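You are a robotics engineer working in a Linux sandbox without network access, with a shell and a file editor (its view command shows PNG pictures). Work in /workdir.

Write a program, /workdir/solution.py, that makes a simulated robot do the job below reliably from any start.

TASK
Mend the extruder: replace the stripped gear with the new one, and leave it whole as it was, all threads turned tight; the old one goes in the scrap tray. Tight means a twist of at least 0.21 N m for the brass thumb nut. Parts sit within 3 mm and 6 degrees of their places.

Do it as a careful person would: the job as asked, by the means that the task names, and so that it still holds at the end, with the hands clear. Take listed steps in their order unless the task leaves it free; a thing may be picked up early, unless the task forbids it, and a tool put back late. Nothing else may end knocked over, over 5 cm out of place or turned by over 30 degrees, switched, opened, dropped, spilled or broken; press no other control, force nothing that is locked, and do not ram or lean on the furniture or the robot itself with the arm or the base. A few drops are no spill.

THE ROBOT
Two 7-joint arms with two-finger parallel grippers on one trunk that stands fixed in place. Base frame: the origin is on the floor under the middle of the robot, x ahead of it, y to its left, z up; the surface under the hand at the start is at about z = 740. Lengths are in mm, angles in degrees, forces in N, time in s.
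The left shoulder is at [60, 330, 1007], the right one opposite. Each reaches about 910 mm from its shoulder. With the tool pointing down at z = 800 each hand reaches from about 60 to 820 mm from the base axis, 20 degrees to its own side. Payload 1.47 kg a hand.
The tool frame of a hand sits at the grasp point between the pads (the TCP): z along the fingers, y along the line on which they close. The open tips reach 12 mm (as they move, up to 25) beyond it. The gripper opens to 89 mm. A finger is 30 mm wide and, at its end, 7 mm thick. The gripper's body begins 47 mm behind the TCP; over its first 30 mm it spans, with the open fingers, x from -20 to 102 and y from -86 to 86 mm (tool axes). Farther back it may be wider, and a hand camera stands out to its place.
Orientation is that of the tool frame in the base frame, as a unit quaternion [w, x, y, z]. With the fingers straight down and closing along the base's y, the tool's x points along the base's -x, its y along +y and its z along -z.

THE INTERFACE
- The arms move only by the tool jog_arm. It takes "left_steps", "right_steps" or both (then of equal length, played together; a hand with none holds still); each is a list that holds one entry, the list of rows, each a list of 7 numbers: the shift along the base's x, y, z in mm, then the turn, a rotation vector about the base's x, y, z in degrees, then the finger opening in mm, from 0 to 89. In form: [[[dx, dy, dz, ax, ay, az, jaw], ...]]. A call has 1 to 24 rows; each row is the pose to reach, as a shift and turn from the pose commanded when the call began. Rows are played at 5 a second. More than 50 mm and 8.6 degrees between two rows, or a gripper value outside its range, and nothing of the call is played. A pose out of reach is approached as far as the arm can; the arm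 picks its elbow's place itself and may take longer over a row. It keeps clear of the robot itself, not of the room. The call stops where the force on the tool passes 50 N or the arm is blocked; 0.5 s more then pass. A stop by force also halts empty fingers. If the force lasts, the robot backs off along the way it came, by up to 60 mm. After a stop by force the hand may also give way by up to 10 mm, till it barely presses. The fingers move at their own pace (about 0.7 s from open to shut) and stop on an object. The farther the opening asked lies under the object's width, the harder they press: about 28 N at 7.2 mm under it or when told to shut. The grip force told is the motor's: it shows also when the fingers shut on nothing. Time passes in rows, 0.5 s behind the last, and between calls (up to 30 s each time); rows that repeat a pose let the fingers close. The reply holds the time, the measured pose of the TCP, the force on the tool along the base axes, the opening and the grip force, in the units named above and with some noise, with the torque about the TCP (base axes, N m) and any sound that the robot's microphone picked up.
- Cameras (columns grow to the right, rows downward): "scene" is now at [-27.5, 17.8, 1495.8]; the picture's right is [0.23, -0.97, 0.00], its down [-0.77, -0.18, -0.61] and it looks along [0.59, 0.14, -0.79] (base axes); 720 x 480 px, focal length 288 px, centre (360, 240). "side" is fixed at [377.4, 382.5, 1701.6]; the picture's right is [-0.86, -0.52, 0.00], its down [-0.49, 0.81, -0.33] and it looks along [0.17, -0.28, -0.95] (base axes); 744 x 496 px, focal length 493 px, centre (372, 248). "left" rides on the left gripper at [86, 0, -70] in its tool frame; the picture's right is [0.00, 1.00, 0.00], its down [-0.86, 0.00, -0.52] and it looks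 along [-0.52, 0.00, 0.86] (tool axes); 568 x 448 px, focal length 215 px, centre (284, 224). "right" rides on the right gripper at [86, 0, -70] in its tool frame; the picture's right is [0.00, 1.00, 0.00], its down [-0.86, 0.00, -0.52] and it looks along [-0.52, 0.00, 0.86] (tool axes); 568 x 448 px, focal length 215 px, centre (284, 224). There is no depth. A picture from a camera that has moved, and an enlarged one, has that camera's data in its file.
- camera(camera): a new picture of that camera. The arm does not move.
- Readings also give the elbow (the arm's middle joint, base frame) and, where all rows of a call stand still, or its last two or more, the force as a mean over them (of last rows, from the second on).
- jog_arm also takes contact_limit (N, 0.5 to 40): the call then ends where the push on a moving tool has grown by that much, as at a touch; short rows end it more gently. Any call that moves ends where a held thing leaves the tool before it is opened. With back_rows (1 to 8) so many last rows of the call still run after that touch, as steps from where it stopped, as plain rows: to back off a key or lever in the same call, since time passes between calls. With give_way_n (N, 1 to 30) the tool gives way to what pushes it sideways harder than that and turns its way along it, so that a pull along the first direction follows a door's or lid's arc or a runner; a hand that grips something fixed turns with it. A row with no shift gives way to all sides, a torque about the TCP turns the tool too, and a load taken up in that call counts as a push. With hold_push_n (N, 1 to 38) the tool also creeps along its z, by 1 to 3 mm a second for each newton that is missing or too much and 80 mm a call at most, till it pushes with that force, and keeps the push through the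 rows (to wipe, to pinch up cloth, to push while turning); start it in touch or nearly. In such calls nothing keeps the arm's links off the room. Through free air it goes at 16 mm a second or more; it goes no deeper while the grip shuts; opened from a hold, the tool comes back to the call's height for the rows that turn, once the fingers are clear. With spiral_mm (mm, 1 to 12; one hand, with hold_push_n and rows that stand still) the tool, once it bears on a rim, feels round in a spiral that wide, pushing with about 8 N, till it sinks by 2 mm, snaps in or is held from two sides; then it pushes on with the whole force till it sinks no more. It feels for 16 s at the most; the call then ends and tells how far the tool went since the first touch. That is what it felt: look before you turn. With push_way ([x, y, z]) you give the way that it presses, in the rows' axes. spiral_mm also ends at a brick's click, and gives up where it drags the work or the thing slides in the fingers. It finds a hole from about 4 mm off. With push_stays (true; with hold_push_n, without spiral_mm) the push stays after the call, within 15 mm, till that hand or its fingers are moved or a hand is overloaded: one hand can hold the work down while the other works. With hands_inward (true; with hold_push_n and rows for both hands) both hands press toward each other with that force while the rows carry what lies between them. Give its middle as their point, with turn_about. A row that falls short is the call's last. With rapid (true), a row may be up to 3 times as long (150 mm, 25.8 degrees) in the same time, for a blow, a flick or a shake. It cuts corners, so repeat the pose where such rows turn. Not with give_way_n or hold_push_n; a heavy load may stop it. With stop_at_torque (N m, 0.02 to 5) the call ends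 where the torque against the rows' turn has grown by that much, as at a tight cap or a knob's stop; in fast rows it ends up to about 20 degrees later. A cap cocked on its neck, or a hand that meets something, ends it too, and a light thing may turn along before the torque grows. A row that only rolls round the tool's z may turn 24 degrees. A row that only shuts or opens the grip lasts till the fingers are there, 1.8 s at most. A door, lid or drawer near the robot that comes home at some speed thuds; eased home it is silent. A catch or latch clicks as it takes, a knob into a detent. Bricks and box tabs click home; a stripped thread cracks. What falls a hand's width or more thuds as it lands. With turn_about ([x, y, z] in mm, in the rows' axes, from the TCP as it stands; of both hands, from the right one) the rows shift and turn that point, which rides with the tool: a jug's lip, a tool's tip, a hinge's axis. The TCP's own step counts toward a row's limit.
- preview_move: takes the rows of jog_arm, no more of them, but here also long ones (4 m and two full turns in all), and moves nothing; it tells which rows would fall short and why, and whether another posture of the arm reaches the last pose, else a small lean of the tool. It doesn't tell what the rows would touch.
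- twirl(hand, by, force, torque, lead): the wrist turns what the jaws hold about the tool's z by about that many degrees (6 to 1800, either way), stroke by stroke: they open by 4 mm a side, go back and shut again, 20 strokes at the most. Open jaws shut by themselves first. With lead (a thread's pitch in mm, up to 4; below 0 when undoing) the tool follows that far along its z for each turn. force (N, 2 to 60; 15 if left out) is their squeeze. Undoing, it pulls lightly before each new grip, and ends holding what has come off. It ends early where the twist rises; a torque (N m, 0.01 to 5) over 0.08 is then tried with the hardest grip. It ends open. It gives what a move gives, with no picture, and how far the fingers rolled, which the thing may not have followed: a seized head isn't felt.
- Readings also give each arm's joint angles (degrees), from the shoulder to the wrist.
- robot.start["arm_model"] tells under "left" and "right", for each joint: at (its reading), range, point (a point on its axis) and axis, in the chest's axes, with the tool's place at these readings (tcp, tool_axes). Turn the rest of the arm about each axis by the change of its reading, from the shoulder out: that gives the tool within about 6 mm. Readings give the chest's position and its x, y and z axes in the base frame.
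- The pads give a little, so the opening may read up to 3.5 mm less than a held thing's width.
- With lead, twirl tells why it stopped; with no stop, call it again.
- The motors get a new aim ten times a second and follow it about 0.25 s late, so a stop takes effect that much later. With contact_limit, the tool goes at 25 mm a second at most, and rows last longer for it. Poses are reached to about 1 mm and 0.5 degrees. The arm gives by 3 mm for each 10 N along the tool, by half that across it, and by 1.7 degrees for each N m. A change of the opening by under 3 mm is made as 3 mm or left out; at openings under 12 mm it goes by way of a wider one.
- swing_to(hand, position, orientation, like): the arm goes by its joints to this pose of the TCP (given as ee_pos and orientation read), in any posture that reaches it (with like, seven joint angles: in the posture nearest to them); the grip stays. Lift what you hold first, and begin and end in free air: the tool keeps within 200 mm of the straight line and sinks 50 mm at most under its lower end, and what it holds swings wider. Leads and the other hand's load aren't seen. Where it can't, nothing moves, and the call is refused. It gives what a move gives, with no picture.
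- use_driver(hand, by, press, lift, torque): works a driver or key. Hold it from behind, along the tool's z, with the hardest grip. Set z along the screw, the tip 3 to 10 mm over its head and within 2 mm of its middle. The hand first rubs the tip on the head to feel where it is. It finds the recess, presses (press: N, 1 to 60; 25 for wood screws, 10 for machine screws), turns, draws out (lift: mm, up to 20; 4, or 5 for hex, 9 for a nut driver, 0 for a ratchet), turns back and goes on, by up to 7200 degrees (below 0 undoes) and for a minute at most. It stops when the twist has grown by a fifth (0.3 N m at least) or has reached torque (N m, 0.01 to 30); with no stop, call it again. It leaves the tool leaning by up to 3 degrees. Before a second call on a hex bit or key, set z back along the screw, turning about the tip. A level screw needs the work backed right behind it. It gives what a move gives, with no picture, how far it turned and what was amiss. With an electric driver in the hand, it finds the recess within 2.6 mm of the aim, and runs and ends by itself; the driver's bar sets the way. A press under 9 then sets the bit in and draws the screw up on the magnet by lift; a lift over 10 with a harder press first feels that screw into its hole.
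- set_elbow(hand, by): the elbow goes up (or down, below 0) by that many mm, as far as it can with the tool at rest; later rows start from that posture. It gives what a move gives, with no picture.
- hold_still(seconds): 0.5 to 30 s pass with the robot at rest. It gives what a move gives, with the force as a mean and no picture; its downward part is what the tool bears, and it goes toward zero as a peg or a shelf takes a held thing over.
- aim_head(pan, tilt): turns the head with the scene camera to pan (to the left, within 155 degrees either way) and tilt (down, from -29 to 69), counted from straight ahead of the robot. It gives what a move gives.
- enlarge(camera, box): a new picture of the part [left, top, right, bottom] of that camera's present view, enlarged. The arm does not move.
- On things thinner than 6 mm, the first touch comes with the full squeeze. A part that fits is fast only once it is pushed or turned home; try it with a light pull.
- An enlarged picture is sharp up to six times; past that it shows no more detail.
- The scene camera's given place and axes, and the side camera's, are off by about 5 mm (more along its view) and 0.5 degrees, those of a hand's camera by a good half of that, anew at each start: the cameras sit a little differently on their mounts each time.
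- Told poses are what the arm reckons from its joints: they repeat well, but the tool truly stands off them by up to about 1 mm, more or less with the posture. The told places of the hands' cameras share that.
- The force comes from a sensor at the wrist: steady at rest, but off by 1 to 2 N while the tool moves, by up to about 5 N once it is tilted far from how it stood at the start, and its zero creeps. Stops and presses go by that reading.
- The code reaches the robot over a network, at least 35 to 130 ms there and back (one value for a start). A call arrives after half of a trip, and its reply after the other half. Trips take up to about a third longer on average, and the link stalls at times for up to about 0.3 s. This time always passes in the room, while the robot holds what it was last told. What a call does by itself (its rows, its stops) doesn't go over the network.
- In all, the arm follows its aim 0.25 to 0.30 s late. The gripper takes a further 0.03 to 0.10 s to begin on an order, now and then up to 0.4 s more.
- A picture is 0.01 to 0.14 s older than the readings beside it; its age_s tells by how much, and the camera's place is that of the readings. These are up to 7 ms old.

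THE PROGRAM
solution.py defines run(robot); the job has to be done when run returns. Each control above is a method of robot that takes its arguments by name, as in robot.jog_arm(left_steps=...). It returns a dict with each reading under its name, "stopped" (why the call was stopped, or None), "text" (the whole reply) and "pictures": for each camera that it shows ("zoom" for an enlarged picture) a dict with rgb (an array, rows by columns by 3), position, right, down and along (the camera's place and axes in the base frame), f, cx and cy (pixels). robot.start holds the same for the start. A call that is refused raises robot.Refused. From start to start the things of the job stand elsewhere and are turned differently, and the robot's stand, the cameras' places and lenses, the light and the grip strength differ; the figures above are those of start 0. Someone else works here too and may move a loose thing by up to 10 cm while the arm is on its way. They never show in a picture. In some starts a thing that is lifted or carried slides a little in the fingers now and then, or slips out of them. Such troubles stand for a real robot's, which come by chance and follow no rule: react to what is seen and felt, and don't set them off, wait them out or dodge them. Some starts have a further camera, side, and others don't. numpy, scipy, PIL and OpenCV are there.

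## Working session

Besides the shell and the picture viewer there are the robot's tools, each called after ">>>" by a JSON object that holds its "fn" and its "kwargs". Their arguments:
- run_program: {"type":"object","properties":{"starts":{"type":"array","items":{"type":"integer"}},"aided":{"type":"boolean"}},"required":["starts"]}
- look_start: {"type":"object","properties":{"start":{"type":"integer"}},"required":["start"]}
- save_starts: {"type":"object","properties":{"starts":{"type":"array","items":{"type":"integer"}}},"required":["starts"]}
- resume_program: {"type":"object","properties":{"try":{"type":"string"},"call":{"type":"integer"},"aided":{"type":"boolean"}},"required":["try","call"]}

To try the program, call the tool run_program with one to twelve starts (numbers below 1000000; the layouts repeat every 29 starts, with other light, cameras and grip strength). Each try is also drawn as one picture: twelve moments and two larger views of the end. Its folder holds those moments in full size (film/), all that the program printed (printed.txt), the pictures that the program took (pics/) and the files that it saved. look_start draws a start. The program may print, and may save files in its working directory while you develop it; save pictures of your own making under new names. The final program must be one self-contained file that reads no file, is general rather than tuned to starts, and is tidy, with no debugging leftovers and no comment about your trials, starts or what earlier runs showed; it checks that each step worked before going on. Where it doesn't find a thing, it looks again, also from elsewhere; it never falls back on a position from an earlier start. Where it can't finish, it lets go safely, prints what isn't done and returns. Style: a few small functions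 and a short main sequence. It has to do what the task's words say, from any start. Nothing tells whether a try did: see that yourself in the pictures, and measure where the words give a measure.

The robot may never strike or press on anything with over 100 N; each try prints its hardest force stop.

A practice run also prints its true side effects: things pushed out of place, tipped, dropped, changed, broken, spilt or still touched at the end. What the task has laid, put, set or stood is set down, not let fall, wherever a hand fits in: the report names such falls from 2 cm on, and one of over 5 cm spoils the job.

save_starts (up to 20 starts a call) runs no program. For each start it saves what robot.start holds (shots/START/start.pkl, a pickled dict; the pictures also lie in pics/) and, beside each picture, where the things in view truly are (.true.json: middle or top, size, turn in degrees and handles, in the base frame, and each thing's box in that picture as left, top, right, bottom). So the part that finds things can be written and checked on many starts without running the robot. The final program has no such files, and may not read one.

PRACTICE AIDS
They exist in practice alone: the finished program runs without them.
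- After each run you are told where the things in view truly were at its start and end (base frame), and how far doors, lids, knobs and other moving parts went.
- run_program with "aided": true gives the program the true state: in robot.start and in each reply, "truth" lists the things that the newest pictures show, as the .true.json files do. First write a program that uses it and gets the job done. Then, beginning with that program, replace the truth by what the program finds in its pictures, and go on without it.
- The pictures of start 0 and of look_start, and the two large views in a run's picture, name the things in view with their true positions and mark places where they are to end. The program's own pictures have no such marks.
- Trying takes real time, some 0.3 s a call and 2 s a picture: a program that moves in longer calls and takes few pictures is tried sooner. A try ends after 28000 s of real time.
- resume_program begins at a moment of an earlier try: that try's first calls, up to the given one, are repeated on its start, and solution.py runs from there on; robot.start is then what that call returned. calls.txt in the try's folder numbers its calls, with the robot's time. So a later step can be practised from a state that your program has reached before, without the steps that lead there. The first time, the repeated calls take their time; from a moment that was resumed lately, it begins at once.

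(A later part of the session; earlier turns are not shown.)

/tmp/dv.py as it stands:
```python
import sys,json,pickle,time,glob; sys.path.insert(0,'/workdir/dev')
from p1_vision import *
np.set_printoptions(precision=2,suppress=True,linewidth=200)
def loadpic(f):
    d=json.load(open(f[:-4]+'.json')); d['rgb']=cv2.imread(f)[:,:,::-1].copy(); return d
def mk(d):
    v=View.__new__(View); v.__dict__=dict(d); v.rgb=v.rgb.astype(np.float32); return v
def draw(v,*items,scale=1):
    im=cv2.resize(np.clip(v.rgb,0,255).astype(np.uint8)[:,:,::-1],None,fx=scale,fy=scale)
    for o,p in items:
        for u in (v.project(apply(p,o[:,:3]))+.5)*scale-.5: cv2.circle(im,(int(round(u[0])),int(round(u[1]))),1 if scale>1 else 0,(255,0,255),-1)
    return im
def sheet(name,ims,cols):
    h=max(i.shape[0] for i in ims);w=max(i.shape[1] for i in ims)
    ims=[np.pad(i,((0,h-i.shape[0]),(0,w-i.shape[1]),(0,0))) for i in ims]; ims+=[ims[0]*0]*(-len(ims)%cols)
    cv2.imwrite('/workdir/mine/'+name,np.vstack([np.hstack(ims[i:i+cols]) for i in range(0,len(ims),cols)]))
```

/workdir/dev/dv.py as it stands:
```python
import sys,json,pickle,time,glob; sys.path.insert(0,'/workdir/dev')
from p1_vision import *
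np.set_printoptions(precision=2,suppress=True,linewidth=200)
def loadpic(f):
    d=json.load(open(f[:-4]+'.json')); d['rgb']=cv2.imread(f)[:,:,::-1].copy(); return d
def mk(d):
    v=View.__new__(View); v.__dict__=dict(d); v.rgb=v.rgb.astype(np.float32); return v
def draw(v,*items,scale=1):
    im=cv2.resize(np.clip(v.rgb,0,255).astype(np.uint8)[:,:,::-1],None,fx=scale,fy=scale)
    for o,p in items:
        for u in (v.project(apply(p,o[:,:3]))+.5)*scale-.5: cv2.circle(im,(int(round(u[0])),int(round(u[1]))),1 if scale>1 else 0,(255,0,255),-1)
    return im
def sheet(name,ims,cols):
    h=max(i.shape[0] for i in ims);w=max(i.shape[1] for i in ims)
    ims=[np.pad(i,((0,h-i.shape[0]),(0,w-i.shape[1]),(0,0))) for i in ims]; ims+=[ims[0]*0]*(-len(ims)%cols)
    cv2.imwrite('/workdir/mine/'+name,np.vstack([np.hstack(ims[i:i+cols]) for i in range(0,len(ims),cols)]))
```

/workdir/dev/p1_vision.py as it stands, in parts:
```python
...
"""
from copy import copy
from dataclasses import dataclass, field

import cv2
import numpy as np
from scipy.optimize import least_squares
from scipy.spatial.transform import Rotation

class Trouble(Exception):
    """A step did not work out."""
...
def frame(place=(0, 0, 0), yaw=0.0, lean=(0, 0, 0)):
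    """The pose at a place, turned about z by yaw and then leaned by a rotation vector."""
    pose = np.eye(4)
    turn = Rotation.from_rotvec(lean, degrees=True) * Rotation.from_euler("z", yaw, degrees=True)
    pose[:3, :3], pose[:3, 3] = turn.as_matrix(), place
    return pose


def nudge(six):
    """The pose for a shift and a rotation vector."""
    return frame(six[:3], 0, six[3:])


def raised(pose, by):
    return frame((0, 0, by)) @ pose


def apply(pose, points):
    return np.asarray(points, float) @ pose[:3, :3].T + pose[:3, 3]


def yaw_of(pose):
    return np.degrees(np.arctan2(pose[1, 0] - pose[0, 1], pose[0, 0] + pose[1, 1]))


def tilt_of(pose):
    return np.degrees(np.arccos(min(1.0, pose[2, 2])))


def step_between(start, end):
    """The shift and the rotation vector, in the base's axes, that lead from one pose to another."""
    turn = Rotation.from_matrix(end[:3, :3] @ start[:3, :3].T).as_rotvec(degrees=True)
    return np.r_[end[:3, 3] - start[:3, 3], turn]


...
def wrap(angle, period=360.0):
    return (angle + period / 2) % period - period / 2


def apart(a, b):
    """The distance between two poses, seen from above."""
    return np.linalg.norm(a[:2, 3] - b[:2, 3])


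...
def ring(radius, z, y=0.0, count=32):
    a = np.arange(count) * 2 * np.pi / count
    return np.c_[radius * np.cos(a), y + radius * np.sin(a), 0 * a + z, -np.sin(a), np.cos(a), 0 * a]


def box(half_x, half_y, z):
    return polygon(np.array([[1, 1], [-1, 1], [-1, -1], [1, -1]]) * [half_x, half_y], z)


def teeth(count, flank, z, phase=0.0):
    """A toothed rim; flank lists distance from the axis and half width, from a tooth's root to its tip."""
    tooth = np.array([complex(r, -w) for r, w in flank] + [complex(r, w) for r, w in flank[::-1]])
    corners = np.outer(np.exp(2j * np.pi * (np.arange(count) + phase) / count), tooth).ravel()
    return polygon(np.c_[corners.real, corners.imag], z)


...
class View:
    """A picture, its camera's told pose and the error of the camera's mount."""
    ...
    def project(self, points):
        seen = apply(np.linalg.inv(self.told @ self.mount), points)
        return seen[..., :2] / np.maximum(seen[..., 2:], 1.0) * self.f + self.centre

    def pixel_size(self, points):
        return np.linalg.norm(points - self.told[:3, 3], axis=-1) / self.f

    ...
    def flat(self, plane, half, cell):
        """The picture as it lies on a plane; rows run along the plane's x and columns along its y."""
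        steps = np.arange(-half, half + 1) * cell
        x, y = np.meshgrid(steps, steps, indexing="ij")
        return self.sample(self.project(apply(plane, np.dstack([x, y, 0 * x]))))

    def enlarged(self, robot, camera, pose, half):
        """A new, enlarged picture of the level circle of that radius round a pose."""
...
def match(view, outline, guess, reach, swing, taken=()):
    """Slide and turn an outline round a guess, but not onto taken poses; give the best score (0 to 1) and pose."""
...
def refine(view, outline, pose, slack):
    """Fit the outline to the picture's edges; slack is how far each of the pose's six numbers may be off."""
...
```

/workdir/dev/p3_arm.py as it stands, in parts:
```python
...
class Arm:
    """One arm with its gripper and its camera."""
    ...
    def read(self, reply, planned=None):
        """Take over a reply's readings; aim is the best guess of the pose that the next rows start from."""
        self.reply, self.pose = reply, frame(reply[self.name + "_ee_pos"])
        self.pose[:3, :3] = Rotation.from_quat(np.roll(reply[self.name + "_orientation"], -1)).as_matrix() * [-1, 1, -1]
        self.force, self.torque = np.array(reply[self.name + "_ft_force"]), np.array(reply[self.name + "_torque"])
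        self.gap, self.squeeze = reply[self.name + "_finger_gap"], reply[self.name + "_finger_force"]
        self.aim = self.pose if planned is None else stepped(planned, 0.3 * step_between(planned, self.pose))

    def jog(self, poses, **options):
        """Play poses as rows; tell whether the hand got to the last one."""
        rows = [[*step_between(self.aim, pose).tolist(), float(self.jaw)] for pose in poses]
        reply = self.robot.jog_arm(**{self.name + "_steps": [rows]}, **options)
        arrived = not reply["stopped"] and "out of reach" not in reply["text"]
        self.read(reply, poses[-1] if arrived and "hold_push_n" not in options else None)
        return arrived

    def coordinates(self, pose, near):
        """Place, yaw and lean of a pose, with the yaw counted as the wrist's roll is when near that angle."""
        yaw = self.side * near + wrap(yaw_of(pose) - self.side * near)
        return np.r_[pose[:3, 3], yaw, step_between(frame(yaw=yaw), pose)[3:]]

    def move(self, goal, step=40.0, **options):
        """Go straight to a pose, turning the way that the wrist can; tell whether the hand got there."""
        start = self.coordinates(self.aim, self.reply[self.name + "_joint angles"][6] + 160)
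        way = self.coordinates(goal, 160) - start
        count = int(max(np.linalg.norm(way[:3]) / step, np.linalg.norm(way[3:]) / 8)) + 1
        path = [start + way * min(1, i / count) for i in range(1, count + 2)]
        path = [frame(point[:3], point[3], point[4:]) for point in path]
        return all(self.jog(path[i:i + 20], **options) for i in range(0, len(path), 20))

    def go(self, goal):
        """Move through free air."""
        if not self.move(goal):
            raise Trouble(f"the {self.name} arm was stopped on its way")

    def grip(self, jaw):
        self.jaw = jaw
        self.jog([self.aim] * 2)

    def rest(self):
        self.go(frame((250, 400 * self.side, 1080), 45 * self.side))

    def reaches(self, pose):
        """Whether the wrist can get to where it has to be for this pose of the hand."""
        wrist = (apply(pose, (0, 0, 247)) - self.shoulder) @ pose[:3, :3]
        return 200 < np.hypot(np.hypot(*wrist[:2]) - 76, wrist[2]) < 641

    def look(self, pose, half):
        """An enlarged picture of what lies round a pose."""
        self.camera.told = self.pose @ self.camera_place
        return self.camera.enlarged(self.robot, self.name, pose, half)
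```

```bash
cd /workdir && cat > dev/p2_parts.py <<'E'


def likeness(image, tint):
    """How near each pixel comes to a tint: log red / green, log blue / green and log brightness."""
    light = np.log(image + 10)
    own = np.dstack([light[..., 0] - light[..., 1], light[..., 2] - light[..., 1], light.mean(axis=2)])
    return np.exp(-(((own - tint) / (0.3, 0.3, 0.75)) ** 2).sum(axis=2))


# ---------------------------------------------------------------- the parts

MAT, WHITE, GREY = (-0.26, -0.16, 4.55), (-0.02, -0.02, 5.25), (-0.03, 0.05, 4.8)
BRASS, BROWN, ORANGE, RED = (0.24, -0.86, 4.5), (0.3, -0.55, 4.1), (0.95, -0.7, 4.5), (1.33, -0.07, 4.3)

PINION = [(9.5, 1.33), (11.3, 1.55), (12.4, 1.17), (13.85, 0.46)]
WHEEL = [(21.4, 1.4), (23.2, 1.5), (24.4, 1.15), (25.75, 0.46)]
STUD_Y, IDLER_Y, DRIVE_Y, TOP = 73.0, 6.0, -30.4, 123.0

NUT = np.vstack([teeth(24, [(13.05, 1.16), (14.04, 0.62)], 15), ring(3.3, 15)])
BRIDGE = np.vstack([box(15, 86, 8), ring(4.5, 8, IDLER_Y), ring(4.5, 8, DRIVE_Y),
                    ring(3.5, 8, STUD_Y, 16), ring(3.5, 8, -STUD_Y, 16)])
BUSHING = np.vstack([ring(7.55, 8), ring(4.97, 8)])
DRIVE_GEAR = np.vstack([teeth(24, WHEEL, 12), ring(11, 22, 0, 64), ring(4.3, 22)])
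DOUBLE_GEAR = np.vstack([teeth(12, PINION, 26), ring(4.3, 26), teeth(24, WHEEL, 10, 0.5)])
TRAY = np.vstack([box(55, 45, 22), box(51, 41, 22)])
EXTRUDER = np.vstack([box(15, 58, 108)[np.abs(box(15, 58, 108)[:, 4]) > 0.5],
                      ring(13.6, TOP, STUD_Y), ring(13.6, TOP, -STUD_Y),
                      ring(4.5, 108, IDLER_Y, 12), ring(4.5, 108, DRIVE_Y, 12)])
EXTRUDER_BODY = np.vstack([box(50, 100, 15), box(30, 90, 40), box(30, 90, 64),
                           box(15, 87, 85), box(15, 87, 105), box(15, 87, TOP)])[:, :3]

LYING = np.array([9, 9, 0.01, 0.01, 0.01, 9])
UPRIGHT = np.array([9, 9, 9, 0.01, 0.01, 9])
LOOSE = np.full(6, 9.0)
SEEN = 0.45


@dataclass(eq=False)
class Part:
    name: str
    outline: np.ndarray
    tint: tuple
    period: float                   # the least turn that leaves it looking the same
    width: float = 0.0              # the opening of the fingers that hold it
    tips: float = 0.0               # how far over its underside the fingertips end
    sides: range = range(0, 360, 15)  # the hand's yaws at which it can be gripped
    place: tuple = None             # where it belongs in the extruder's frame
    pin: float = 0.0                # how far the pin that it sits on stands out over that place
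    pose: np.ndarray = None         # where it was last seen
    seat: np.ndarray = None         # where the arm that works on it saw it in the extruder
    arm: "Arm" = None

    @property
    def radius(self):
        return np.hypot(*self.outline[:, :2].T).max()

    @property
    def height(self):
        return self.outline[:, 2].max()

    def locate(self, view, guess, reach, swing, slack=LYING, taken=()):
        """Its pose in a picture, or None."""
        pose = match(view, self.outline, guess, reach, min(swing, self.period / 2), taken)[1]
        pose = refine(view, self.outline, pose, slack)
        return pose if match(view, self.outline, pose, 0, 0)[0] > SEEN else None

    def spots(self, view, middle, taken):
        """The places on the table round a pose that look most like it by their colour."""
        cell, half = 3.0, 130
        like = likeness(view.flat(raised(middle, self.height / 2), half, cell), self.tint)
        size = np.abs(self.outline[:, :2]).max(axis=0).min() / cell
        blobs = cv2.GaussianBlur(like, (0, 0), 0.6 * size) - cv2.GaussianBlur(like, (0, 0), 1.8 * size)
        peaks = np.argwhere((blobs == cv2.dilate(blobs, np.ones((15, 15)))) & (blobs > 0.08))
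        poses = [middle @ frame((*(peak - half) * cell, 0)) for peak in sorted(peaks, key=lambda p: -blobs[tuple(p)])]
        return [pose for pose in poses if all(apart(pose, other) > 20 for other in taken)][:4]

    def grips(self, pose, pitch):
        """The hand's poses that grip it, pitched by that much about the line on which the fingers close."""
        lean = np.sin(np.radians(pitch))
        hand = frame((0, 0, self.tips + 8 * lean), 0, (0, pitch, 0)) @ frame((-15 * lean, 0, 25))
        return [pose @ frame(yaw=yaw) @ hand for yaw in self.sides]

    def alike(self, pose):
        return [pose @ frame(yaw=yaw) for yaw in np.arange(0, 360, self.period)]
E
cat > dev/p4_bench.py <<'E'


# ---------------------------------------------------------------- the work place

class Bench:
    """The arms and all that is known of the things on the table."""

    def __init__(self, robot):
        self.robot, self.arms = robot, [Arm(robot, "left"), Arm(robot, "right")]
        self.arm, self.held, self.grasp = self.arms[0], None, None
        self.site = self.scene = self.room = self.paper = None
        self.nuts = [Part(f"thumb nut {number}", NUT, BRASS, 15, 28, 4.5, place=(0, y, 108), pin=11)
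                     for number, y in ((1, STUD_Y), (2, -STUD_Y))]
        self.bridge = Part("bridge", BRIDGE, GREY, 360, 30, 1.5, range(90, 360, 180), (0, 0, 100), 19)
        self.bushing = Part("bushing", BUSHING, BRASS, 15, 15, 1.5, place=(0, IDLER_Y, 91), pin=15)
        self.drive = Part("drive gear", DRIVE_GEAR, ORANGE, 15, 22, 14, place=(0, DRIVE_Y, 77), pin=29)
        self.old = Part("stripped gear", DOUBLE_GEAR, BROWN, 30, 27, 13, range(15, 360, 30), (0, IDLER_Y, 65), 41)
        self.new = Part("new gear", DOUBLE_GEAR, WHITE, 30, 27, 13, range(15, 360, 30), None, 41)
        self.tray = Part("scrap tray", TRAY, RED, 180)
        self.parts = [*self.nuts, self.bridge, self.bushing, self.drive, self.old, self.new, self.tray]

    def use(self, arm):
        """Work with this arm from now on, with the other one out of the way."""
        if arm is not self.arm:
            self.arm.rest()
        self.arm = arm
        return arm

    def others(self, part):
        return [other for other in self.parts if other is not part and other.pose is not None]

    def on_extruder(self, pose):
        return pose[2, 3] > self.site[2, 3] + 50

    def over(self, hand, part):
        """The pose above this one at which the fingers and a part in them pass over everything."""
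        lowest = 25 + part.tips + 10 * np.sin(np.radians(tilt_of(hand)))
        return raised(hand, max(0, self.site[2, 3] + TOP + 5 + lowest - hand[2, 3]))

    def obstacles(self, part):
        outlines = [apply(other.pose, other.outline[::3, :3]) for other in self.others(part)]
        return np.vstack([apply(self.site, EXTRUDER_BODY), self.paper, *outlines])

    def best(self, arm, part, pose, hands):
        """The cost and the best of the hand's poses for a part at a pose; the cost is infinite if none will do."""
        obstacles, rated = self.obstacles(part), [(np.inf, None)]
        for hand in hands:
            roll = arm.side * arm.coordinates(hand)[3]
            if 20 < roll < 290 and arm.reaches(hand) and arm.reaches(self.over(hand, part)):
                if self.on_extruder(pose):
                    cost = abs(wrap(yaw_of(hand) - yaw_of(self.site) - 90, 180))
                else:
                    room = clearance(hand, part.width + 12, obstacles)
                    cost = 4 * max(0, 20 - room) if room > 2 else np.inf
                rated.append((cost + 0.03 * abs(roll - 90), hand))
        return min(rated, key=lambda item: item[0])

    def best_grip(self, part, pose, way):
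        return self.best(way[0], part, pose, part.grips(pose, way[1]))

    def best_way(self, part, pose, favourite):
        """The arm and the pitch of its hand that suit a part at a pose; the favourite, if it will do."""
        pitches = [0] if self.on_extruder(pose) else [0, 8, 16, 24, 32]
        ways = [(arm, pitch) for arm in self.arms for pitch in pitches]
        costs = [self.best_grip(part, pose, way)[0] + 60 * (way != favourite) + 3 * way[1] for way in ways]
        if min(costs) == np.inf:
            raise Trouble(f"no hand can get at the place for the {part.name}")
        return ways[np.argmin(costs)]

    def free_spot(self, part, *ways):
        """The nearest pose on the bare mat with room for the part and for the hands that are to get at it."""
        obstacles, middle = self.obstacles(part)[:, :2], len(self.room) // 2
        cells = np.argwhere(self.room[::3, ::3] > 40) * 3 - middle
        spots = [self.site @ frame((*cell * CELL, 0), yaw) for cell in cells for yaw in (0, 90)]
        for spot in sorted(spots, key=lambda spot: apart(spot, part.pose)):
            rim = apply(spot, part.outline[::4, :3])
            cells = np.clip(apply(np.linalg.inv(self.site), rim)[:, :2] / CELL + middle, 0, 2 * middle).astype(int)
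            if self.room[tuple(cells.T)].min() > 32 and cdist(rim[:, :2], obstacles).min() > 32:
                if all(self.best_grip(part, spot, way)[0] < 8 for way in ways):
                    return spot
        raise Trouble(f"there is no room to set the {part.name} down")


def clearance(hand, jaw, points):
    """How near the points come to the fingers, their links, the gripper with its camera and the wrist."""
    local = apply(np.linalg.inv(hand), points)
    boxes = [(-15, 15, jaw / 2 + 8, -25, 5), (-18, 18, jaw / 2 + 42, 5, 47),
             (-102, 25, jaw / 2 + 42, 47, 90), (-102, 50, 55, 90, 250)]
    return min(np.linalg.norm(local - np.clip(local, (back, -side, low), (front, side, high)), axis=1).min()
               for back, front, side, low, high in boxes)


# ---------------------------------------------------------------- finding things

CELL = 5.0


def find_extruder(bench):
    """Find the extruder roughly, with the head's camera."""
    for arm in bench.arms:
        arm.rest()
    for pan in (0, 30, -30):
        bench.robot.aim_head(pan=pan, tilt=50)
        ahead = frame(yaw=pan) @ frame((600, 0, 740))
        bench.scene = View(bench.robot.camera(camera="scene")["pictures"]["scene"])
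        score, bench.site = match(bench.scene.enlarged(bench.robot, "scene", ahead, 330), EXTRUDER, ahead, 250, 180)
        if score > 0.68:
            return
    raise Trouble("the extruder is not to be seen")


def calibrate(bench, arm):
    """Sight both nuts from several sides; that gives the error of the camera's mount and the extruder's pose."""
    sightings, spot = [], apply(bench.site, (0, 0, TOP + 55)) + (0, 40 * arm.side, 0)
    bench.use(arm)
    for yaw, pitch in ((30, 0), (90, 25), (90, -25), (180, 0), (250, 0)):
        arm.go(arm.within_reach(frame(spot, yaw * arm.side) @ frame(lean=(0, pitch, 0))))
        for nut in bench.nuts:
            guess, top = bench.site @ frame(nut.place), (0, 0, nut.height)
            view = arm.look(guess @ frame(top), 40)
            pose = nut.locate(view, guess, 25, 180, UPRIGHT)
            if pose is not None:
                sightings.append((view, np.add(nut.place, top), view.project(apply(pose, top))))
    if len(sightings) < 5:
        raise Trouble(f"the {arm.name} hand's camera does not show the nuts")

    def misfit(x):
        gaps = []
        for view, place, pixel in sightings:
            view.mount, point = nudge(x[:6]), apply(bench.site @ frame(x[6:9], x[9]), place)
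            gaps += list((view.project(point) - pixel) * view.pixel_size(point))
        return np.r_[np.array(gaps) / 0.4, x[:3] / 3, x[3:6] / 0.4, x[8] / 0.6]

    x = least_squares(misfit, np.zeros(10), loss="soft_l1", f_scale=2).x
    arm.camera.mount, bench.site = nudge(x[:6]), bench.site @ frame(x[6:9], x[9])


def map_table(bench):
    """Map how much bare mat there is round each place, and stand a wall wherever there is paper."""
    bench.arm.rest()
    half = 80
    plan = bench.scene.enlarged(bench.robot, "scene", bench.site, 420).flat(bench.site, half, CELL)
    mat, white = likeness(plan, MAT), likeness(plan, WHITE)
    bench.room = distance_transform_edt(np.pad(mat > np.maximum(white, 0.5), 1))[1:-1, 1:-1] * CELL
    paper = white > np.maximum(mat, 0.4)
    sheets = label(paper)[0]
    paper &= np.bincount(sheets.ravel())[sheets] * CELL ** 2 > 15000
    rim = (np.argwhere(paper & ~binary_erosion(paper)) - half)[::2] * CELL
    bench.paper = apply(bench.site, np.array([(*point, z) for point in rim for z in range(20, 280, 40)]).reshape(-1, 3))


def find(bench, part):
    """Search the table for a part, from one viewpoint after another."""
    middle = bench.site if part.pose is None else frame((*part.pose[:2, 3], bench.site[2, 3]))
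    taken = [other.pose for other in bench.others(part)]
    for arm in sorted(bench.arms, key=lambda arm: arm is not bench.arm):
        for yaw in (90, 180, 30):
            viewpoint = frame(apply(middle, (0, 0, 300)), yaw * arm.side) @ frame((30, 0, 0), 0, (0, 20, 0))
            bench.use(arm).go(arm.within_reach(viewpoint))
            for spot in part.spots(arm.look(middle, 400), middle, taken):
                view = arm.look(raised(spot, part.height), 1.5 * part.radius + 20)
                pose = part.locate(view, spot, 0.5 * part.radius + 15, 180, LYING, taken)
                if pose is not None:
                    part.pose = pose
                    return
    raise Trouble(f"the {part.name} is not to be seen")


def see(bench, part, reach=10, slack=LYING):
    """Look at a part where it should be, and note where it is."""
    view = bench.arm.look(raised(part.pose, part.height), part.radius + reach + 4)
    pose = part.locate(view, part.pose, reach, 15, slack)
    if pose is None:
        raise Trouble(f"the {part.name} is not where it was")
    part.pose = pose


def survey(bench):
    find_extruder(bench)
    for arm in bench.arms:
        calibrate(bench, arm)
    for part in bench.parts:
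        if part.place:
            part.pose = bench.site @ frame(part.place)
            part.arm = min(bench.arms, key=lambda arm: np.linalg.norm(arm.shoulder - part.pose[:3, 3]))
    find(bench, bench.new)
    find(bench, bench.tray)
    map_table(bench)
E
cat > dev/p5_hands.py <<'E'


# ---------------------------------------------------------------- handling parts

def rise(bench, part):
    """Draw the hand straight up till it passes over everything."""
    arm = bench.arm
    clear = bench.over(arm.aim, part)
    if bench.held and not arm.move(raised(arm.aim, min(part.pin + 3, clear[2, 3] - arm.aim[2, 3])), 4, contact_limit=20):
        raise Trouble(f"the {part.name} did not come up")
    arm.go(clear)


def approach(bench, part, way):
    """Bring the open fingers round a part, looking at it again on the way."""
    arm = bench.use(way[0])
    arm.jaw = part.width + 12
    for height in (np.inf, part.height + 6 - part.tips, 0):
        hand = bench.best_grip(part, part.pose, way)[1]
        if hand is None:
            raise Trouble(f"the {arm.name} hand cannot get at the {part.name}")
        over = bench.over(hand, part)
        if height == 0:
            if not arm.move(hand, 3, contact_limit=6):
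                raise Trouble(f"the fingers met something beside the {part.name}")
        elif height == np.inf or hand[2, 3] + height < over[2, 3]:
            arm.go(over)
            if height < np.inf:
                arm.go(raised(hand, height))
            see(bench, part)
    if part.seat is None and part.place:
        part.seat = part.pose


def take(bench, part):
    """Note that the shut fingers hold the part, and lift it."""
    arm = bench.arm
    if not arm.holds(part):
        raise Trouble(f"the fingers did not get the {part.name}")
    bench.held, bench.grasp = part, np.linalg.inv(arm.pose) @ part.pose
    rise(bench, part)


def pick(bench, part, way):
    approach(bench, part, way)
    bench.arm.grip(part.width - 9)
    take(bench, part)


def check_grasp(bench):
    """See how the held part sits in the fingers now."""
    arm, part = bench.arm, bench.held
    guess = arm.pose @ bench.grasp
    pose = part.locate(arm.look(raised(guess, part.height), part.radius + 10), guess, 8, 15, LOOSE)
    if pose is None or not arm.holds(part):
        raise Trouble(f"the {part.name} has slipped")
    bench.grasp = np.linalg.inv(arm.pose) @ pose


def carry(bench, goal):
    """Carry the held part to above a goal; give the hand's pose that puts it there."""
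    arm, part = bench.arm, bench.held
    for looked in (False, True):
        hand = bench.best(arm, part, goal, [pose @ np.linalg.inv(bench.grasp) for pose in part.alike(goal)])[1]
        if hand is None:
            raise Trouble(f"the {arm.name} hand cannot get the {part.name} to its place")
        arm.go(bench.over(hand, part))
        if not looked:
            check_grasp(bench)
    return hand


def let_go(bench):
    arm, part = bench.arm, bench.held
    part.pose, bench.held = arm.pose @ bench.grasp, None
    arm.grip(part.width + 12)
    rise(bench, part)


def set_down(bench, goal, hand):
    """Lower the held part till it stands at the goal, and leave it there."""
    arm, part = bench.arm, bench.held
    arm.go(raised(hand, 30))
    arm.move(raised(hand, 4), 5, contact_limit=4) and arm.move(raised(hand, -4), 1, contact_limit=3)
    if not arm.holds(part) or abs(arm.pose[2, 3] - hand[2, 3]) > 3.5:
        raise Trouble(f"the {part.name} did not come to stand where it should")
    let_go(bench)
    part.pose = frame((*part.pose[:2, 3], goal[2, 3]), yaw_of(part.pose))
    see(bench, part)


def park(bench, way, *later_ways):
    """Set the held part down on the mat, where it can be gripped in all these ways."""
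    spot = bench.free_spot(bench.held, way, *later_ways)
    set_down(bench, spot, carry(bench, spot))


def fetch(bench, part, way):
    """Get a part into the hand in this way; if it lies badly for that, move it to a better place first."""
    first = bench.best_way(part, part.pose, way)
    if first != way:
        pick(bench, part, first)
        park(bench, first, way)
    pick(bench, part, way)


def slide_on(bench, part, depth):
    """Lower the held part over its pin till it is no more than depth above its seat."""
    arm = bench.arm
    hand = carry(bench, part.seat)
    arm.go(raised(hand, part.pin + 3))
    for _ in range(4):
        arm.move(raised(arm.aim, hand[2, 3] + depth - 3 - arm.aim[2, 3]), 2, contact_limit=8)
        height = arm.pose[2, 3] - hand[2, 3]
        if not arm.holds(part):
            break
        if height < depth:
            return
        if height > part.pin - 3:
            arm.jog([arm.aim] * 3, hold_push_n=6, spiral_mm=3)
        else:
            arm.jog([arm.aim @ frame(yaw=yaw) for yaw in (2, 4, 2, 0, -2, -4, -2, 0)], hold_push_n=4)
    raise Trouble(f"the {part.name} does not go on")


# ---------------------------------------------------------------- the steps of the job

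def unscrew(bench, nut):
    arm = nut.arm
    approach(bench, nut, (arm, 0))
    for _ in range(8):
        arm.twirl(by=-1800, force=30, lead=-1.0)
        if arm.holds(nut):
            nut.pose = arm.pose @ frame((0, 0, -25 - nut.tips))
            arm.grip(nut.width - 9)
            take(bench, nut)
            return park(bench, (arm, 0))
        regrip(bench, nut)
    raise Trouble(f"the {nut.name} does not come off")


def regrip(bench, nut):
    """Centre the open fingers anew on a nut that has moved along its stud."""
    arm = bench.arm
    see(bench, nut, 8, UPRIGHT)
    arm.go(frame((*nut.seat[:2, 3], nut.pose[2, 3] + 25 + nut.tips), yaw_of(arm.aim)))


def take_off(bench, part):
    if bench.on_extruder(part.pose):
        pick(bench, part, (part.arm, 0))
        park(bench, (part.arm, 0))


def scrap(bench, gear):
    inside = lambda: raised(bench.tray.pose, 4)
    way = bench.best_way(gear, inside(), (gear.arm, 0))
    fetch(bench, gear, way)
    carry(bench, inside())
    see(bench, bench.tray)
    set_down(bench, inside(), carry(bench, inside()))


def put_on(bench, part):
    if part.seat is None:
        part.seat, part.arm = bench.old.seat, bench.old.arm
    fetch(bench, part, (part.arm, 0))
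    slide_on(bench, part, 1.5)
    let_go(bench)
    check_seated(bench, part)


def check_seated(bench, part):
    see(bench, part, 6, UPRIGHT)
    if np.linalg.norm(part.pose[:3, 3] - part.seat[:3, 3]) > 2.0:
        raise Trouble(f"the {part.name} is not in its seat")


def screw_on(bench, nut):
    arm = nut.arm
    fetch(bench, nut, (arm, 0))
    slide_on(bench, nut, 7.5)
    arm.jog([arm.aim] * 3, hold_push_n=5)
    nut.pose, bench.held = arm.pose @ bench.grasp, None
    for _ in range(8):
        reply = arm.twirl(by=1800, force=20, lead=1.0, torque=0.3)
        regrip(bench, nut)
        if "rose to the torque" in (reply["stopped"] or ""):
            rise(bench, nut)
            return check_seated(bench, nut)
    raise Trouble(f"the {nut.name} does not get tight")


def run(robot):
    bench = Bench(robot)
    survey(bench)
    steps = [*((unscrew, nut) for nut in bench.nuts),
             *((take_off, part) for part in (bench.bridge, bench.bushing, bench.drive)),
             (scrap, bench.old),
             *((put_on, part) for part in (bench.new, bench.drive, bench.bushing, bench.bridge)),
             *((screw_on, nut) for nut in bench.nuts)]
    for step, part in steps:
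        step(bench, part)
    bench.arm.rest()
E
python - <<'E'
import re
p='/workdir/dev/p1_vision.py'; s=open(p).read()
s=s.replace("from copy import copy\nfrom dataclasses import dataclass, field\n","from dataclasses import dataclass\n")
s=s.replace("from scipy.optimize import least_squares\n","from scipy.ndimage import binary_erosion, distance_transform_edt, label\nfrom scipy.optimize import least_squares\nfrom scipy.spatial.distance import cdist\n")
open(p,'w').write(s)
p='/workdir/dev/p3_arm.py'; s=open(p).read()
s=s.replace("def coordinates(self, pose, near):","def coordinates(self, pose, near=160):").replace("self.coordinates(goal, 160)","self.coordinates(goal)")
s=s.replace('''    def rest(self):''','''    def holds(self, part):
        return abs(self.gap - part.width) < 3 and self.squeeze > 5

    def twirl(self, **options):
        self.read(self.robot.twirl(hand=self.name, **options))
        self.jaw = self.gap
        return self.reply

    def rest(self):''')
s=s.replace('''    def look(self''','''    def within_reach(self, pose):
        """The pose, drawn in towards the shoulder as far as is needed."""
        inward = np.r_[self.shoulder[:2] - pose[:2, 3], 0] / 100
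        poses = (frame(inward * i) @ pose for i in range(100))
        return frame(inward * 3) @ next(pose for pose in poses if self.reaches(pose))

    def look(self''')
open(p,'w').write(s)
E
cat > dev/hooks.py <<'E'


# ======== dev hooks
import sys, traceback
np.set_printoptions(precision=1, suppress=True, linewidth=250)
LOG = open('log.txt', 'w'); STATE = {'n': 0, 'truth': [], 't': 0}
def log(*a): print(f"[{STATE['n']:3d} {STATE['t']:6.1f}]", *a, file=LOG, flush=True)
def p6(p): return f"{p[:3,3]} yaw {yaw_of(p):.1f} tilt {tilt_of(p):.1f}"
class Spy:
    def __init__(s, r): s.r = r; s.start = r.start; s.Refused = r.Refused
    def __getattr__(s, name):
        def call(**k):
            rep = getattr(s.r, name)(**k); STATE['n'] += 1; STATE['t'] = rep.get('clock', STATE['t'])
            if 'truth' in rep and name in ('camera', 'enlarge'): STATE['truth'] = rep['truth']
            h = k.get('hand') or next((x for x in ('left', 'right') if x + '_steps' in k), None)
            if h:
                o = {a: b for a, b in k.items() if not a.endswith('steps') and a != 'hand'}
                extra = [t for t in rep['text'].split('\n') if t and not t.startswith(('left_', 'right_', 'chest', 'head', 'clock', 'left joints', 'right joints'))]
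                if o or extra or VERBOSE: log('  ', name, h, o, np.array(rep[h + '_ee_pos']), 'F', np.array(rep[h + '_ft_force']), 'T', rep[h + '_torque'], 'gap', rep[h + '_finger_gap'], rep[h + '_finger_force'], 'q7', rep[h + '_joint angles'][6], [e[:260] for e in extra])
            return rep
        return call
VERBOSE = True
def _wrap(name):
    f = globals()[name]
    def g(bench, *a, **k):
        log(name, *[x.name for x in a if hasattr(x, 'name')], *[f'{x[0].name}/{x[1]}' for x in a if isinstance(x, tuple) and isinstance(x[0], Arm)])
        try: r = f(bench, *a, **k)
        except Trouble as e: log('TROUBLE', name, e); raise
        if name == 'calibrate': log('  mount', np.round(step_between(np.eye(4), a[0].camera.mount), 2).tolist(), 'site', p6(bench.site))
        if name == 'check_grasp': log('  grasp', bench.held.name, np.round(step_between(np.eye(4), frame(yaw=-yaw_of(bench.grasp)) @ frame(-bench.grasp[:3,3]) @ bench.grasp), 1)[3:5], p6(bench.grasp))
        if name == 'map_table': cv2.imwrite('room.png', np.clip(bench.room * 3, 0, 255).astype(np.uint8)[::-1, ::-1]); log('  paper', len(bench.paper))
        return r
    globals()[name] = g
for _n in 'calibrate map_table find approach check_grasp park set_down fetch slide_on unscrew take_off scrap put_on screw_on recover tighten'.split():
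    if _n in globals(): _wrap(_n)
_locate = Part.locate
def _loc(self, view, guess, reach, swing, slack=LYING, taken=()):
    pose = _locate(self, view, guess, reach, swing, slack, taken)
    sc = match(view, self.outline, pose, 0, 0)[0] if pose is not None else match(view, self.outline, guess, reach, min(swing, self.period / 2), taken)[0]
    T = [t for t in STATE['truth'] if 'centre' in t and self.name.split()[-1].replace('1', 'nut').replace('2', 'nut') in t['name']]
    ref = guess if pose is None else pose
    t = min(T, key=lambda t: np.linalg.norm(np.array(t['centre']) - ref[:3, 3])) if T else None
    log('  see', self.name, f'{sc:.2f}', 'NONE at ' + p6(guess) if pose is None else p6(pose) + f' moved {(pose - guess)[:3,3]}', f"| true {t['centre'][:2]} {t['foot_top_z'][0]} yaw {t['yaw']} tilt {t['tilt']}" if t else '')
    return pose
Part.locate = _loc
_run = run
def run(robot):
    try: _run(Spy(robot))
    except Exception:
        log(traceback.format_exc()); print(traceback.format_exc()[-400:])
E
cat > build.sh <<'E'
#!/bin/sh
cd /workdir; cat dev/p[1-6]_*.py > dev/final.py
if [ "$1" = final ]; then cp dev/final.py solution.py; else cat dev/final.py dev/hooks.py $1 > solution.py; fi
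python -m py_compile solution.py && wc -l dev/final.py
E
chmod +x build.sh; ./build.sh
cat > /tmp/t10.py <<'E'
from dv import *
import final as F
for s in (0,5,11,6,17,2):
    E,out=pickle.load(open(f'runs/014_start{s}/calib.pkl','rb')); V={o[0]:mk(o[1]) for o in out if o[1] and not 'cal' in o[0]}
    site=frame((*E[:2],740))
    for tag in ('left high','right high'):
        for P in (F.Part('g',F.DOUBLE_GEAR,F.WHITE,30),F.Part('t',F.TRAY,F.RED,180)):
            sp=P.spots(V[tag],site,[]); print(s,tag,P.name,[x[:2,3].round() for x in sp], P.name=='t' and (lambda p:p is not None and round(match(V[tag],F.TRAY,p,0,0)[0],2))(P.locate(V[tag],sp[0],50,180)))
E
python /tmp/t10.py
```

```text
751 dev/final.py
0 left high g [array([524., 339.]), array([758., -57.]), array([767.,  15.]), array([776., 117.])] False
0 left high t [array([ 587., -135.])] 0.81
0 right high g [array([755., -63.]), array([764.,  39.]), array([524., 330.]), array([788., 306.])] False
0 right high t [array([ 587., -135.])] 0.81
5 left high g [array([992.,  57.]), array([ 893., -108.]), array([938., 153.]), array([1073., -312.])] False
5 left high t [array([ 740., -285.])] 0.76
5 right high g [array([ 902., -249.]), array([881., -96.]), array([734., -24.]), array([737., -84.])] False
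5 right high t [array([ 737., -282.])] 0.79
11 left high g [array([944., -48.]), array([938.,   3.]), array([1073.,   -3.]), array([923., 114.])] False
11 left high t [array([ 737., -135.])] 0.81
11 right high g [array([941., -33.]), array([914., 126.]), array([881., 318.]), array([812.,  -9.])] False
11 right high t [array([ 740., -135.])] 0.79
6 left high g [array([ 756., -306.]), array([ 762., -132.]), array([756.,  -9.]), array([414.,  93.])] False
6 left high t [array([ 444., -222.])] 0.84
6 right high g [array([756.,  27.]), array([ 753., -309.]), array([ 750., -105.]), array([411.,  90.])] False
6 right high t [array([ 438., -225.])] 0.83
17 left high g [array([939., -88.]), array([ 963., -232.]), array([903.,  38.]), array([771.,  98.])] False
17 left high t [array([ 690., -232.])] 0.86
17 right high g [array([936., -70.]), array([ 960., -238.]), array([891., 134.]), array([771.,  98.])] False
17 right high t [array([ 687., -232.])] 0.83
2 left high g [array([ 923., -369.]), array([ 779., -321.]), array([572., 177.]), array([ 923., -153.])] False
2 left high t [array([656., -21.])] 0.75
2 right high g [array([ 785., -324.]), array([ 923., -153.]), array([797.,  48.]), array([587., -24.])] False
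2 right high t [array([659., -24.])] 0.76
```

```bash
cd /workdir && python - <<'E'
p='/workdir/dev/p2_parts.py'; s=open(p).read()
s=s.replace("blobs = cv2.GaussianBlur(like, (0, 0), 0.6 * size) - cv2.GaussianBlur(like, (0, 0), 1.8 * size)","blobs = cv2.GaussianBlur(like, (0, 0), 0.6 * size) - 2 * cv2.GaussianBlur(like, (0, 0), 2 * self.radius / cell)")
s=s.replace("(blobs > 0.08)","(blobs > 0.03)")
open(p,'w').write(s)
E
./build.sh; python /tmp/t10.py | grep ' g '
```

```text
751 dev/final.py
0 left high g [array([527., 339.]), array([584., 138.]), array([584.,  69.])] False
0 right high g [array([524., 330.]), array([581., 126.]), array([581.,  63.]), array([752., -66.])] False
5 left high g [] False
5 right high g [array([734., -21.])] False
11 left high g [array([806.,  -6.]), array([1073.,    0.]), array([944., -54.]), array([734., 135.])] False
11 right high g [array([944., -36.]), array([758., 150.]), array([812.,  -9.]), array([758.,  81.])] False
6 left high g [array([414.,  93.]), array([ 756., -312.]), array([ 873., -378.]), array([534., -15.])] False
6 right high g [array([411.,  90.]), array([753.,  21.]), array([531., -15.]), array([ 528., -111.])] False
17 left high g [array([768.,  98.]), array([687.,  35.]), array([939., -82.]), array([687., -31.])] False
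17 right high g [array([771.,  98.]), array([687., -46.]), array([687.,  29.])] False
2 left high g [array([572., 177.]), array([584., -15.]), array([584., -78.]), array([ 923., -375.])] False
2 right high g [array([587., -21.]), array([578., 180.]), array([587., -84.]), array([ 785., -330.])] False
```

```bash
cd /workdir && python - <<'E'
p='/workdir/dev/p2_parts.py'; s=open(p).read()
s=s.replace('''    return np.exp(-(((own - tint) / (0.3, 0.3, 0.75)) ** 2).sum(axis=2))''','''    green = own[(own[..., 0] < -0.12) & (own[..., 1] < -0.03)]
    cast = np.median(green, axis=0) - MAT if len(green) else 0
    return np.exp(-(((own - cast - tint) / (0.25, 0.25, 0.7)) ** 2).sum(axis=2))''')
s=s.replace('''log blue / green and log brightness."""''','''log blue / green and log brightness.

    The green mat serves as the reference for the light and the camera's colour cast.
    """''')
open(p,'w').write(s)
E
./build.sh; python /tmp/t10.py
```

```text
756 dev/final.py
0 left high g [array([527., 339.]), array([584., 138.]), array([758., -63.]), array([584.,  72.])] False
0 left high t [array([ 587., -132.])] 0.82
0 right high g [array([524., 330.]), array([581., 126.]), array([581.,  63.]), array([752., -66.])] False
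0 right high t [array([ 587., -135.])] 0.81
5 left high g [array([635., 105.]), array([938., 159.]), array([998.,  54.]), array([ 914., -258.])] False
5 left high t [array([ 740., -285.])] 0.76
5 right high g [array([629.,  99.]), array([734., -24.]), array([ 902., -255.]), array([734., -87.])] False
5 right high t [array([ 734., -282.])] 0.79
11 left high g [array([806.,  -6.]), array([734., 135.]), array([1073.,    0.]), array([944., -54.])] False
11 left high t [array([ 740., -135.])] 0.82
11 right high g [array([944., -36.]), array([812.,  -9.]), array([758., 147.]), array([911., 123.])] False
11 right high t [array([ 740., -135.])] 0.79
6 left high g [array([414.,  90.]), array([534., -15.]), array([531., -75.]), array([ 753., -312.])] False
6 left high t [array([ 447., -222.])] 0.83
6 right high g [array([411.,  90.]), array([528., -18.]), array([ 528., -108.]), array([ 753., -315.])] False
6 right high t [array([ 444., -222.])] 0.84
17 left high g [array([768.,  98.]), array([936., -85.]), array([687.,  35.]), array([687., -31.])] False
17 left high t [array([ 690., -232.])] 0.86
17 right high g [array([771.,  98.]), array([687., -55.]), array([687.,  29.]), array([924., -61.])] False
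17 right high t [array([ 684., -232.])] 0.83
2 left high g [array([572., 177.]), array([584., -18.]), array([ 923., -372.]), array([584., -81.])] False
2 left high t [array([656., -21.])] 0.75
2 right high g [array([578., 177.]), array([587., -21.]), array([587., -87.]), array([ 785., -330.])] False
2 right high t [array([659., -24.])] 0.76
```

>>> {"fn": "run_program", "kwargs": {"starts": [0], "aided": true}}

```text
start 0: the program ran to its end; ended at 622 s after 151 calls; force stops 0; side effects: ext drive is still touched; picture: runs/015_start0/film.png
truly, at the start (base frame, mm): new gear middle [526.0, 336.0, 753.0], turned -160.0 degrees; large drive gear middle [533.0, 60.0, 828.0], turned -90.0 degrees; gear bridge middle [533.0, 90.0, 844.0], turned -90.0 degrees; brass thumb nut middle [533.0, 163.0, 855.0], turned -90.0 degrees; brass thumb nut middle [533.0, 17.0, 855.0], turned -90.0 degrees; stripped gear middle [533.0, 96.0, 818.0], turned -90.0 degrees; scrap tray top [588.0, -135.0, 744.0], turned -90.0 degrees; scrap tray middle [588.0, -135.0, 751.0], turned -90.0 degrees
truly, at the end (base frame, mm): new gear middle [526.0, 336.0, 753.0], turned -160.0 degrees; large drive gear middle [388.0, -54.0, 879.0], turned -83.0 degrees; gear bridge middle [403.0, 95.0, 744.0], turned -90.0 degrees; brass thumb nut middle [494.0, 245.0, 747.0], turned 58.0 degrees; brass thumb nut middle [463.0, -55.0, 747.0], turned -152.0 degrees; stripped gear middle [533.0, 96.0, 818.0], turned -90.0 degrees; scrap tray top [588.0, -135.0, 744.0], turned -90.0 degrees; scrap tray middle [588.0, -135.0, 751.0], turned -90.0 degrees
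pot, carry(bench, spot))
                          ~~~~~^^^^^^^^^^^^^
  File "solution.py", line 621, in carry
    check_grasp(bench)
    ~~~~~~~~~~~^^^^^^^
  File "solution.py", line 783, in g
    try: r = f(bench, *a, **k)
             ~^^^^^^^^^^^^^^^^
  File "solution.py", line 608, in check_grasp
    raise Trouble(f"the {part.name} has slipped")
<run_path>.Trouble: the drive gear has slipped
```

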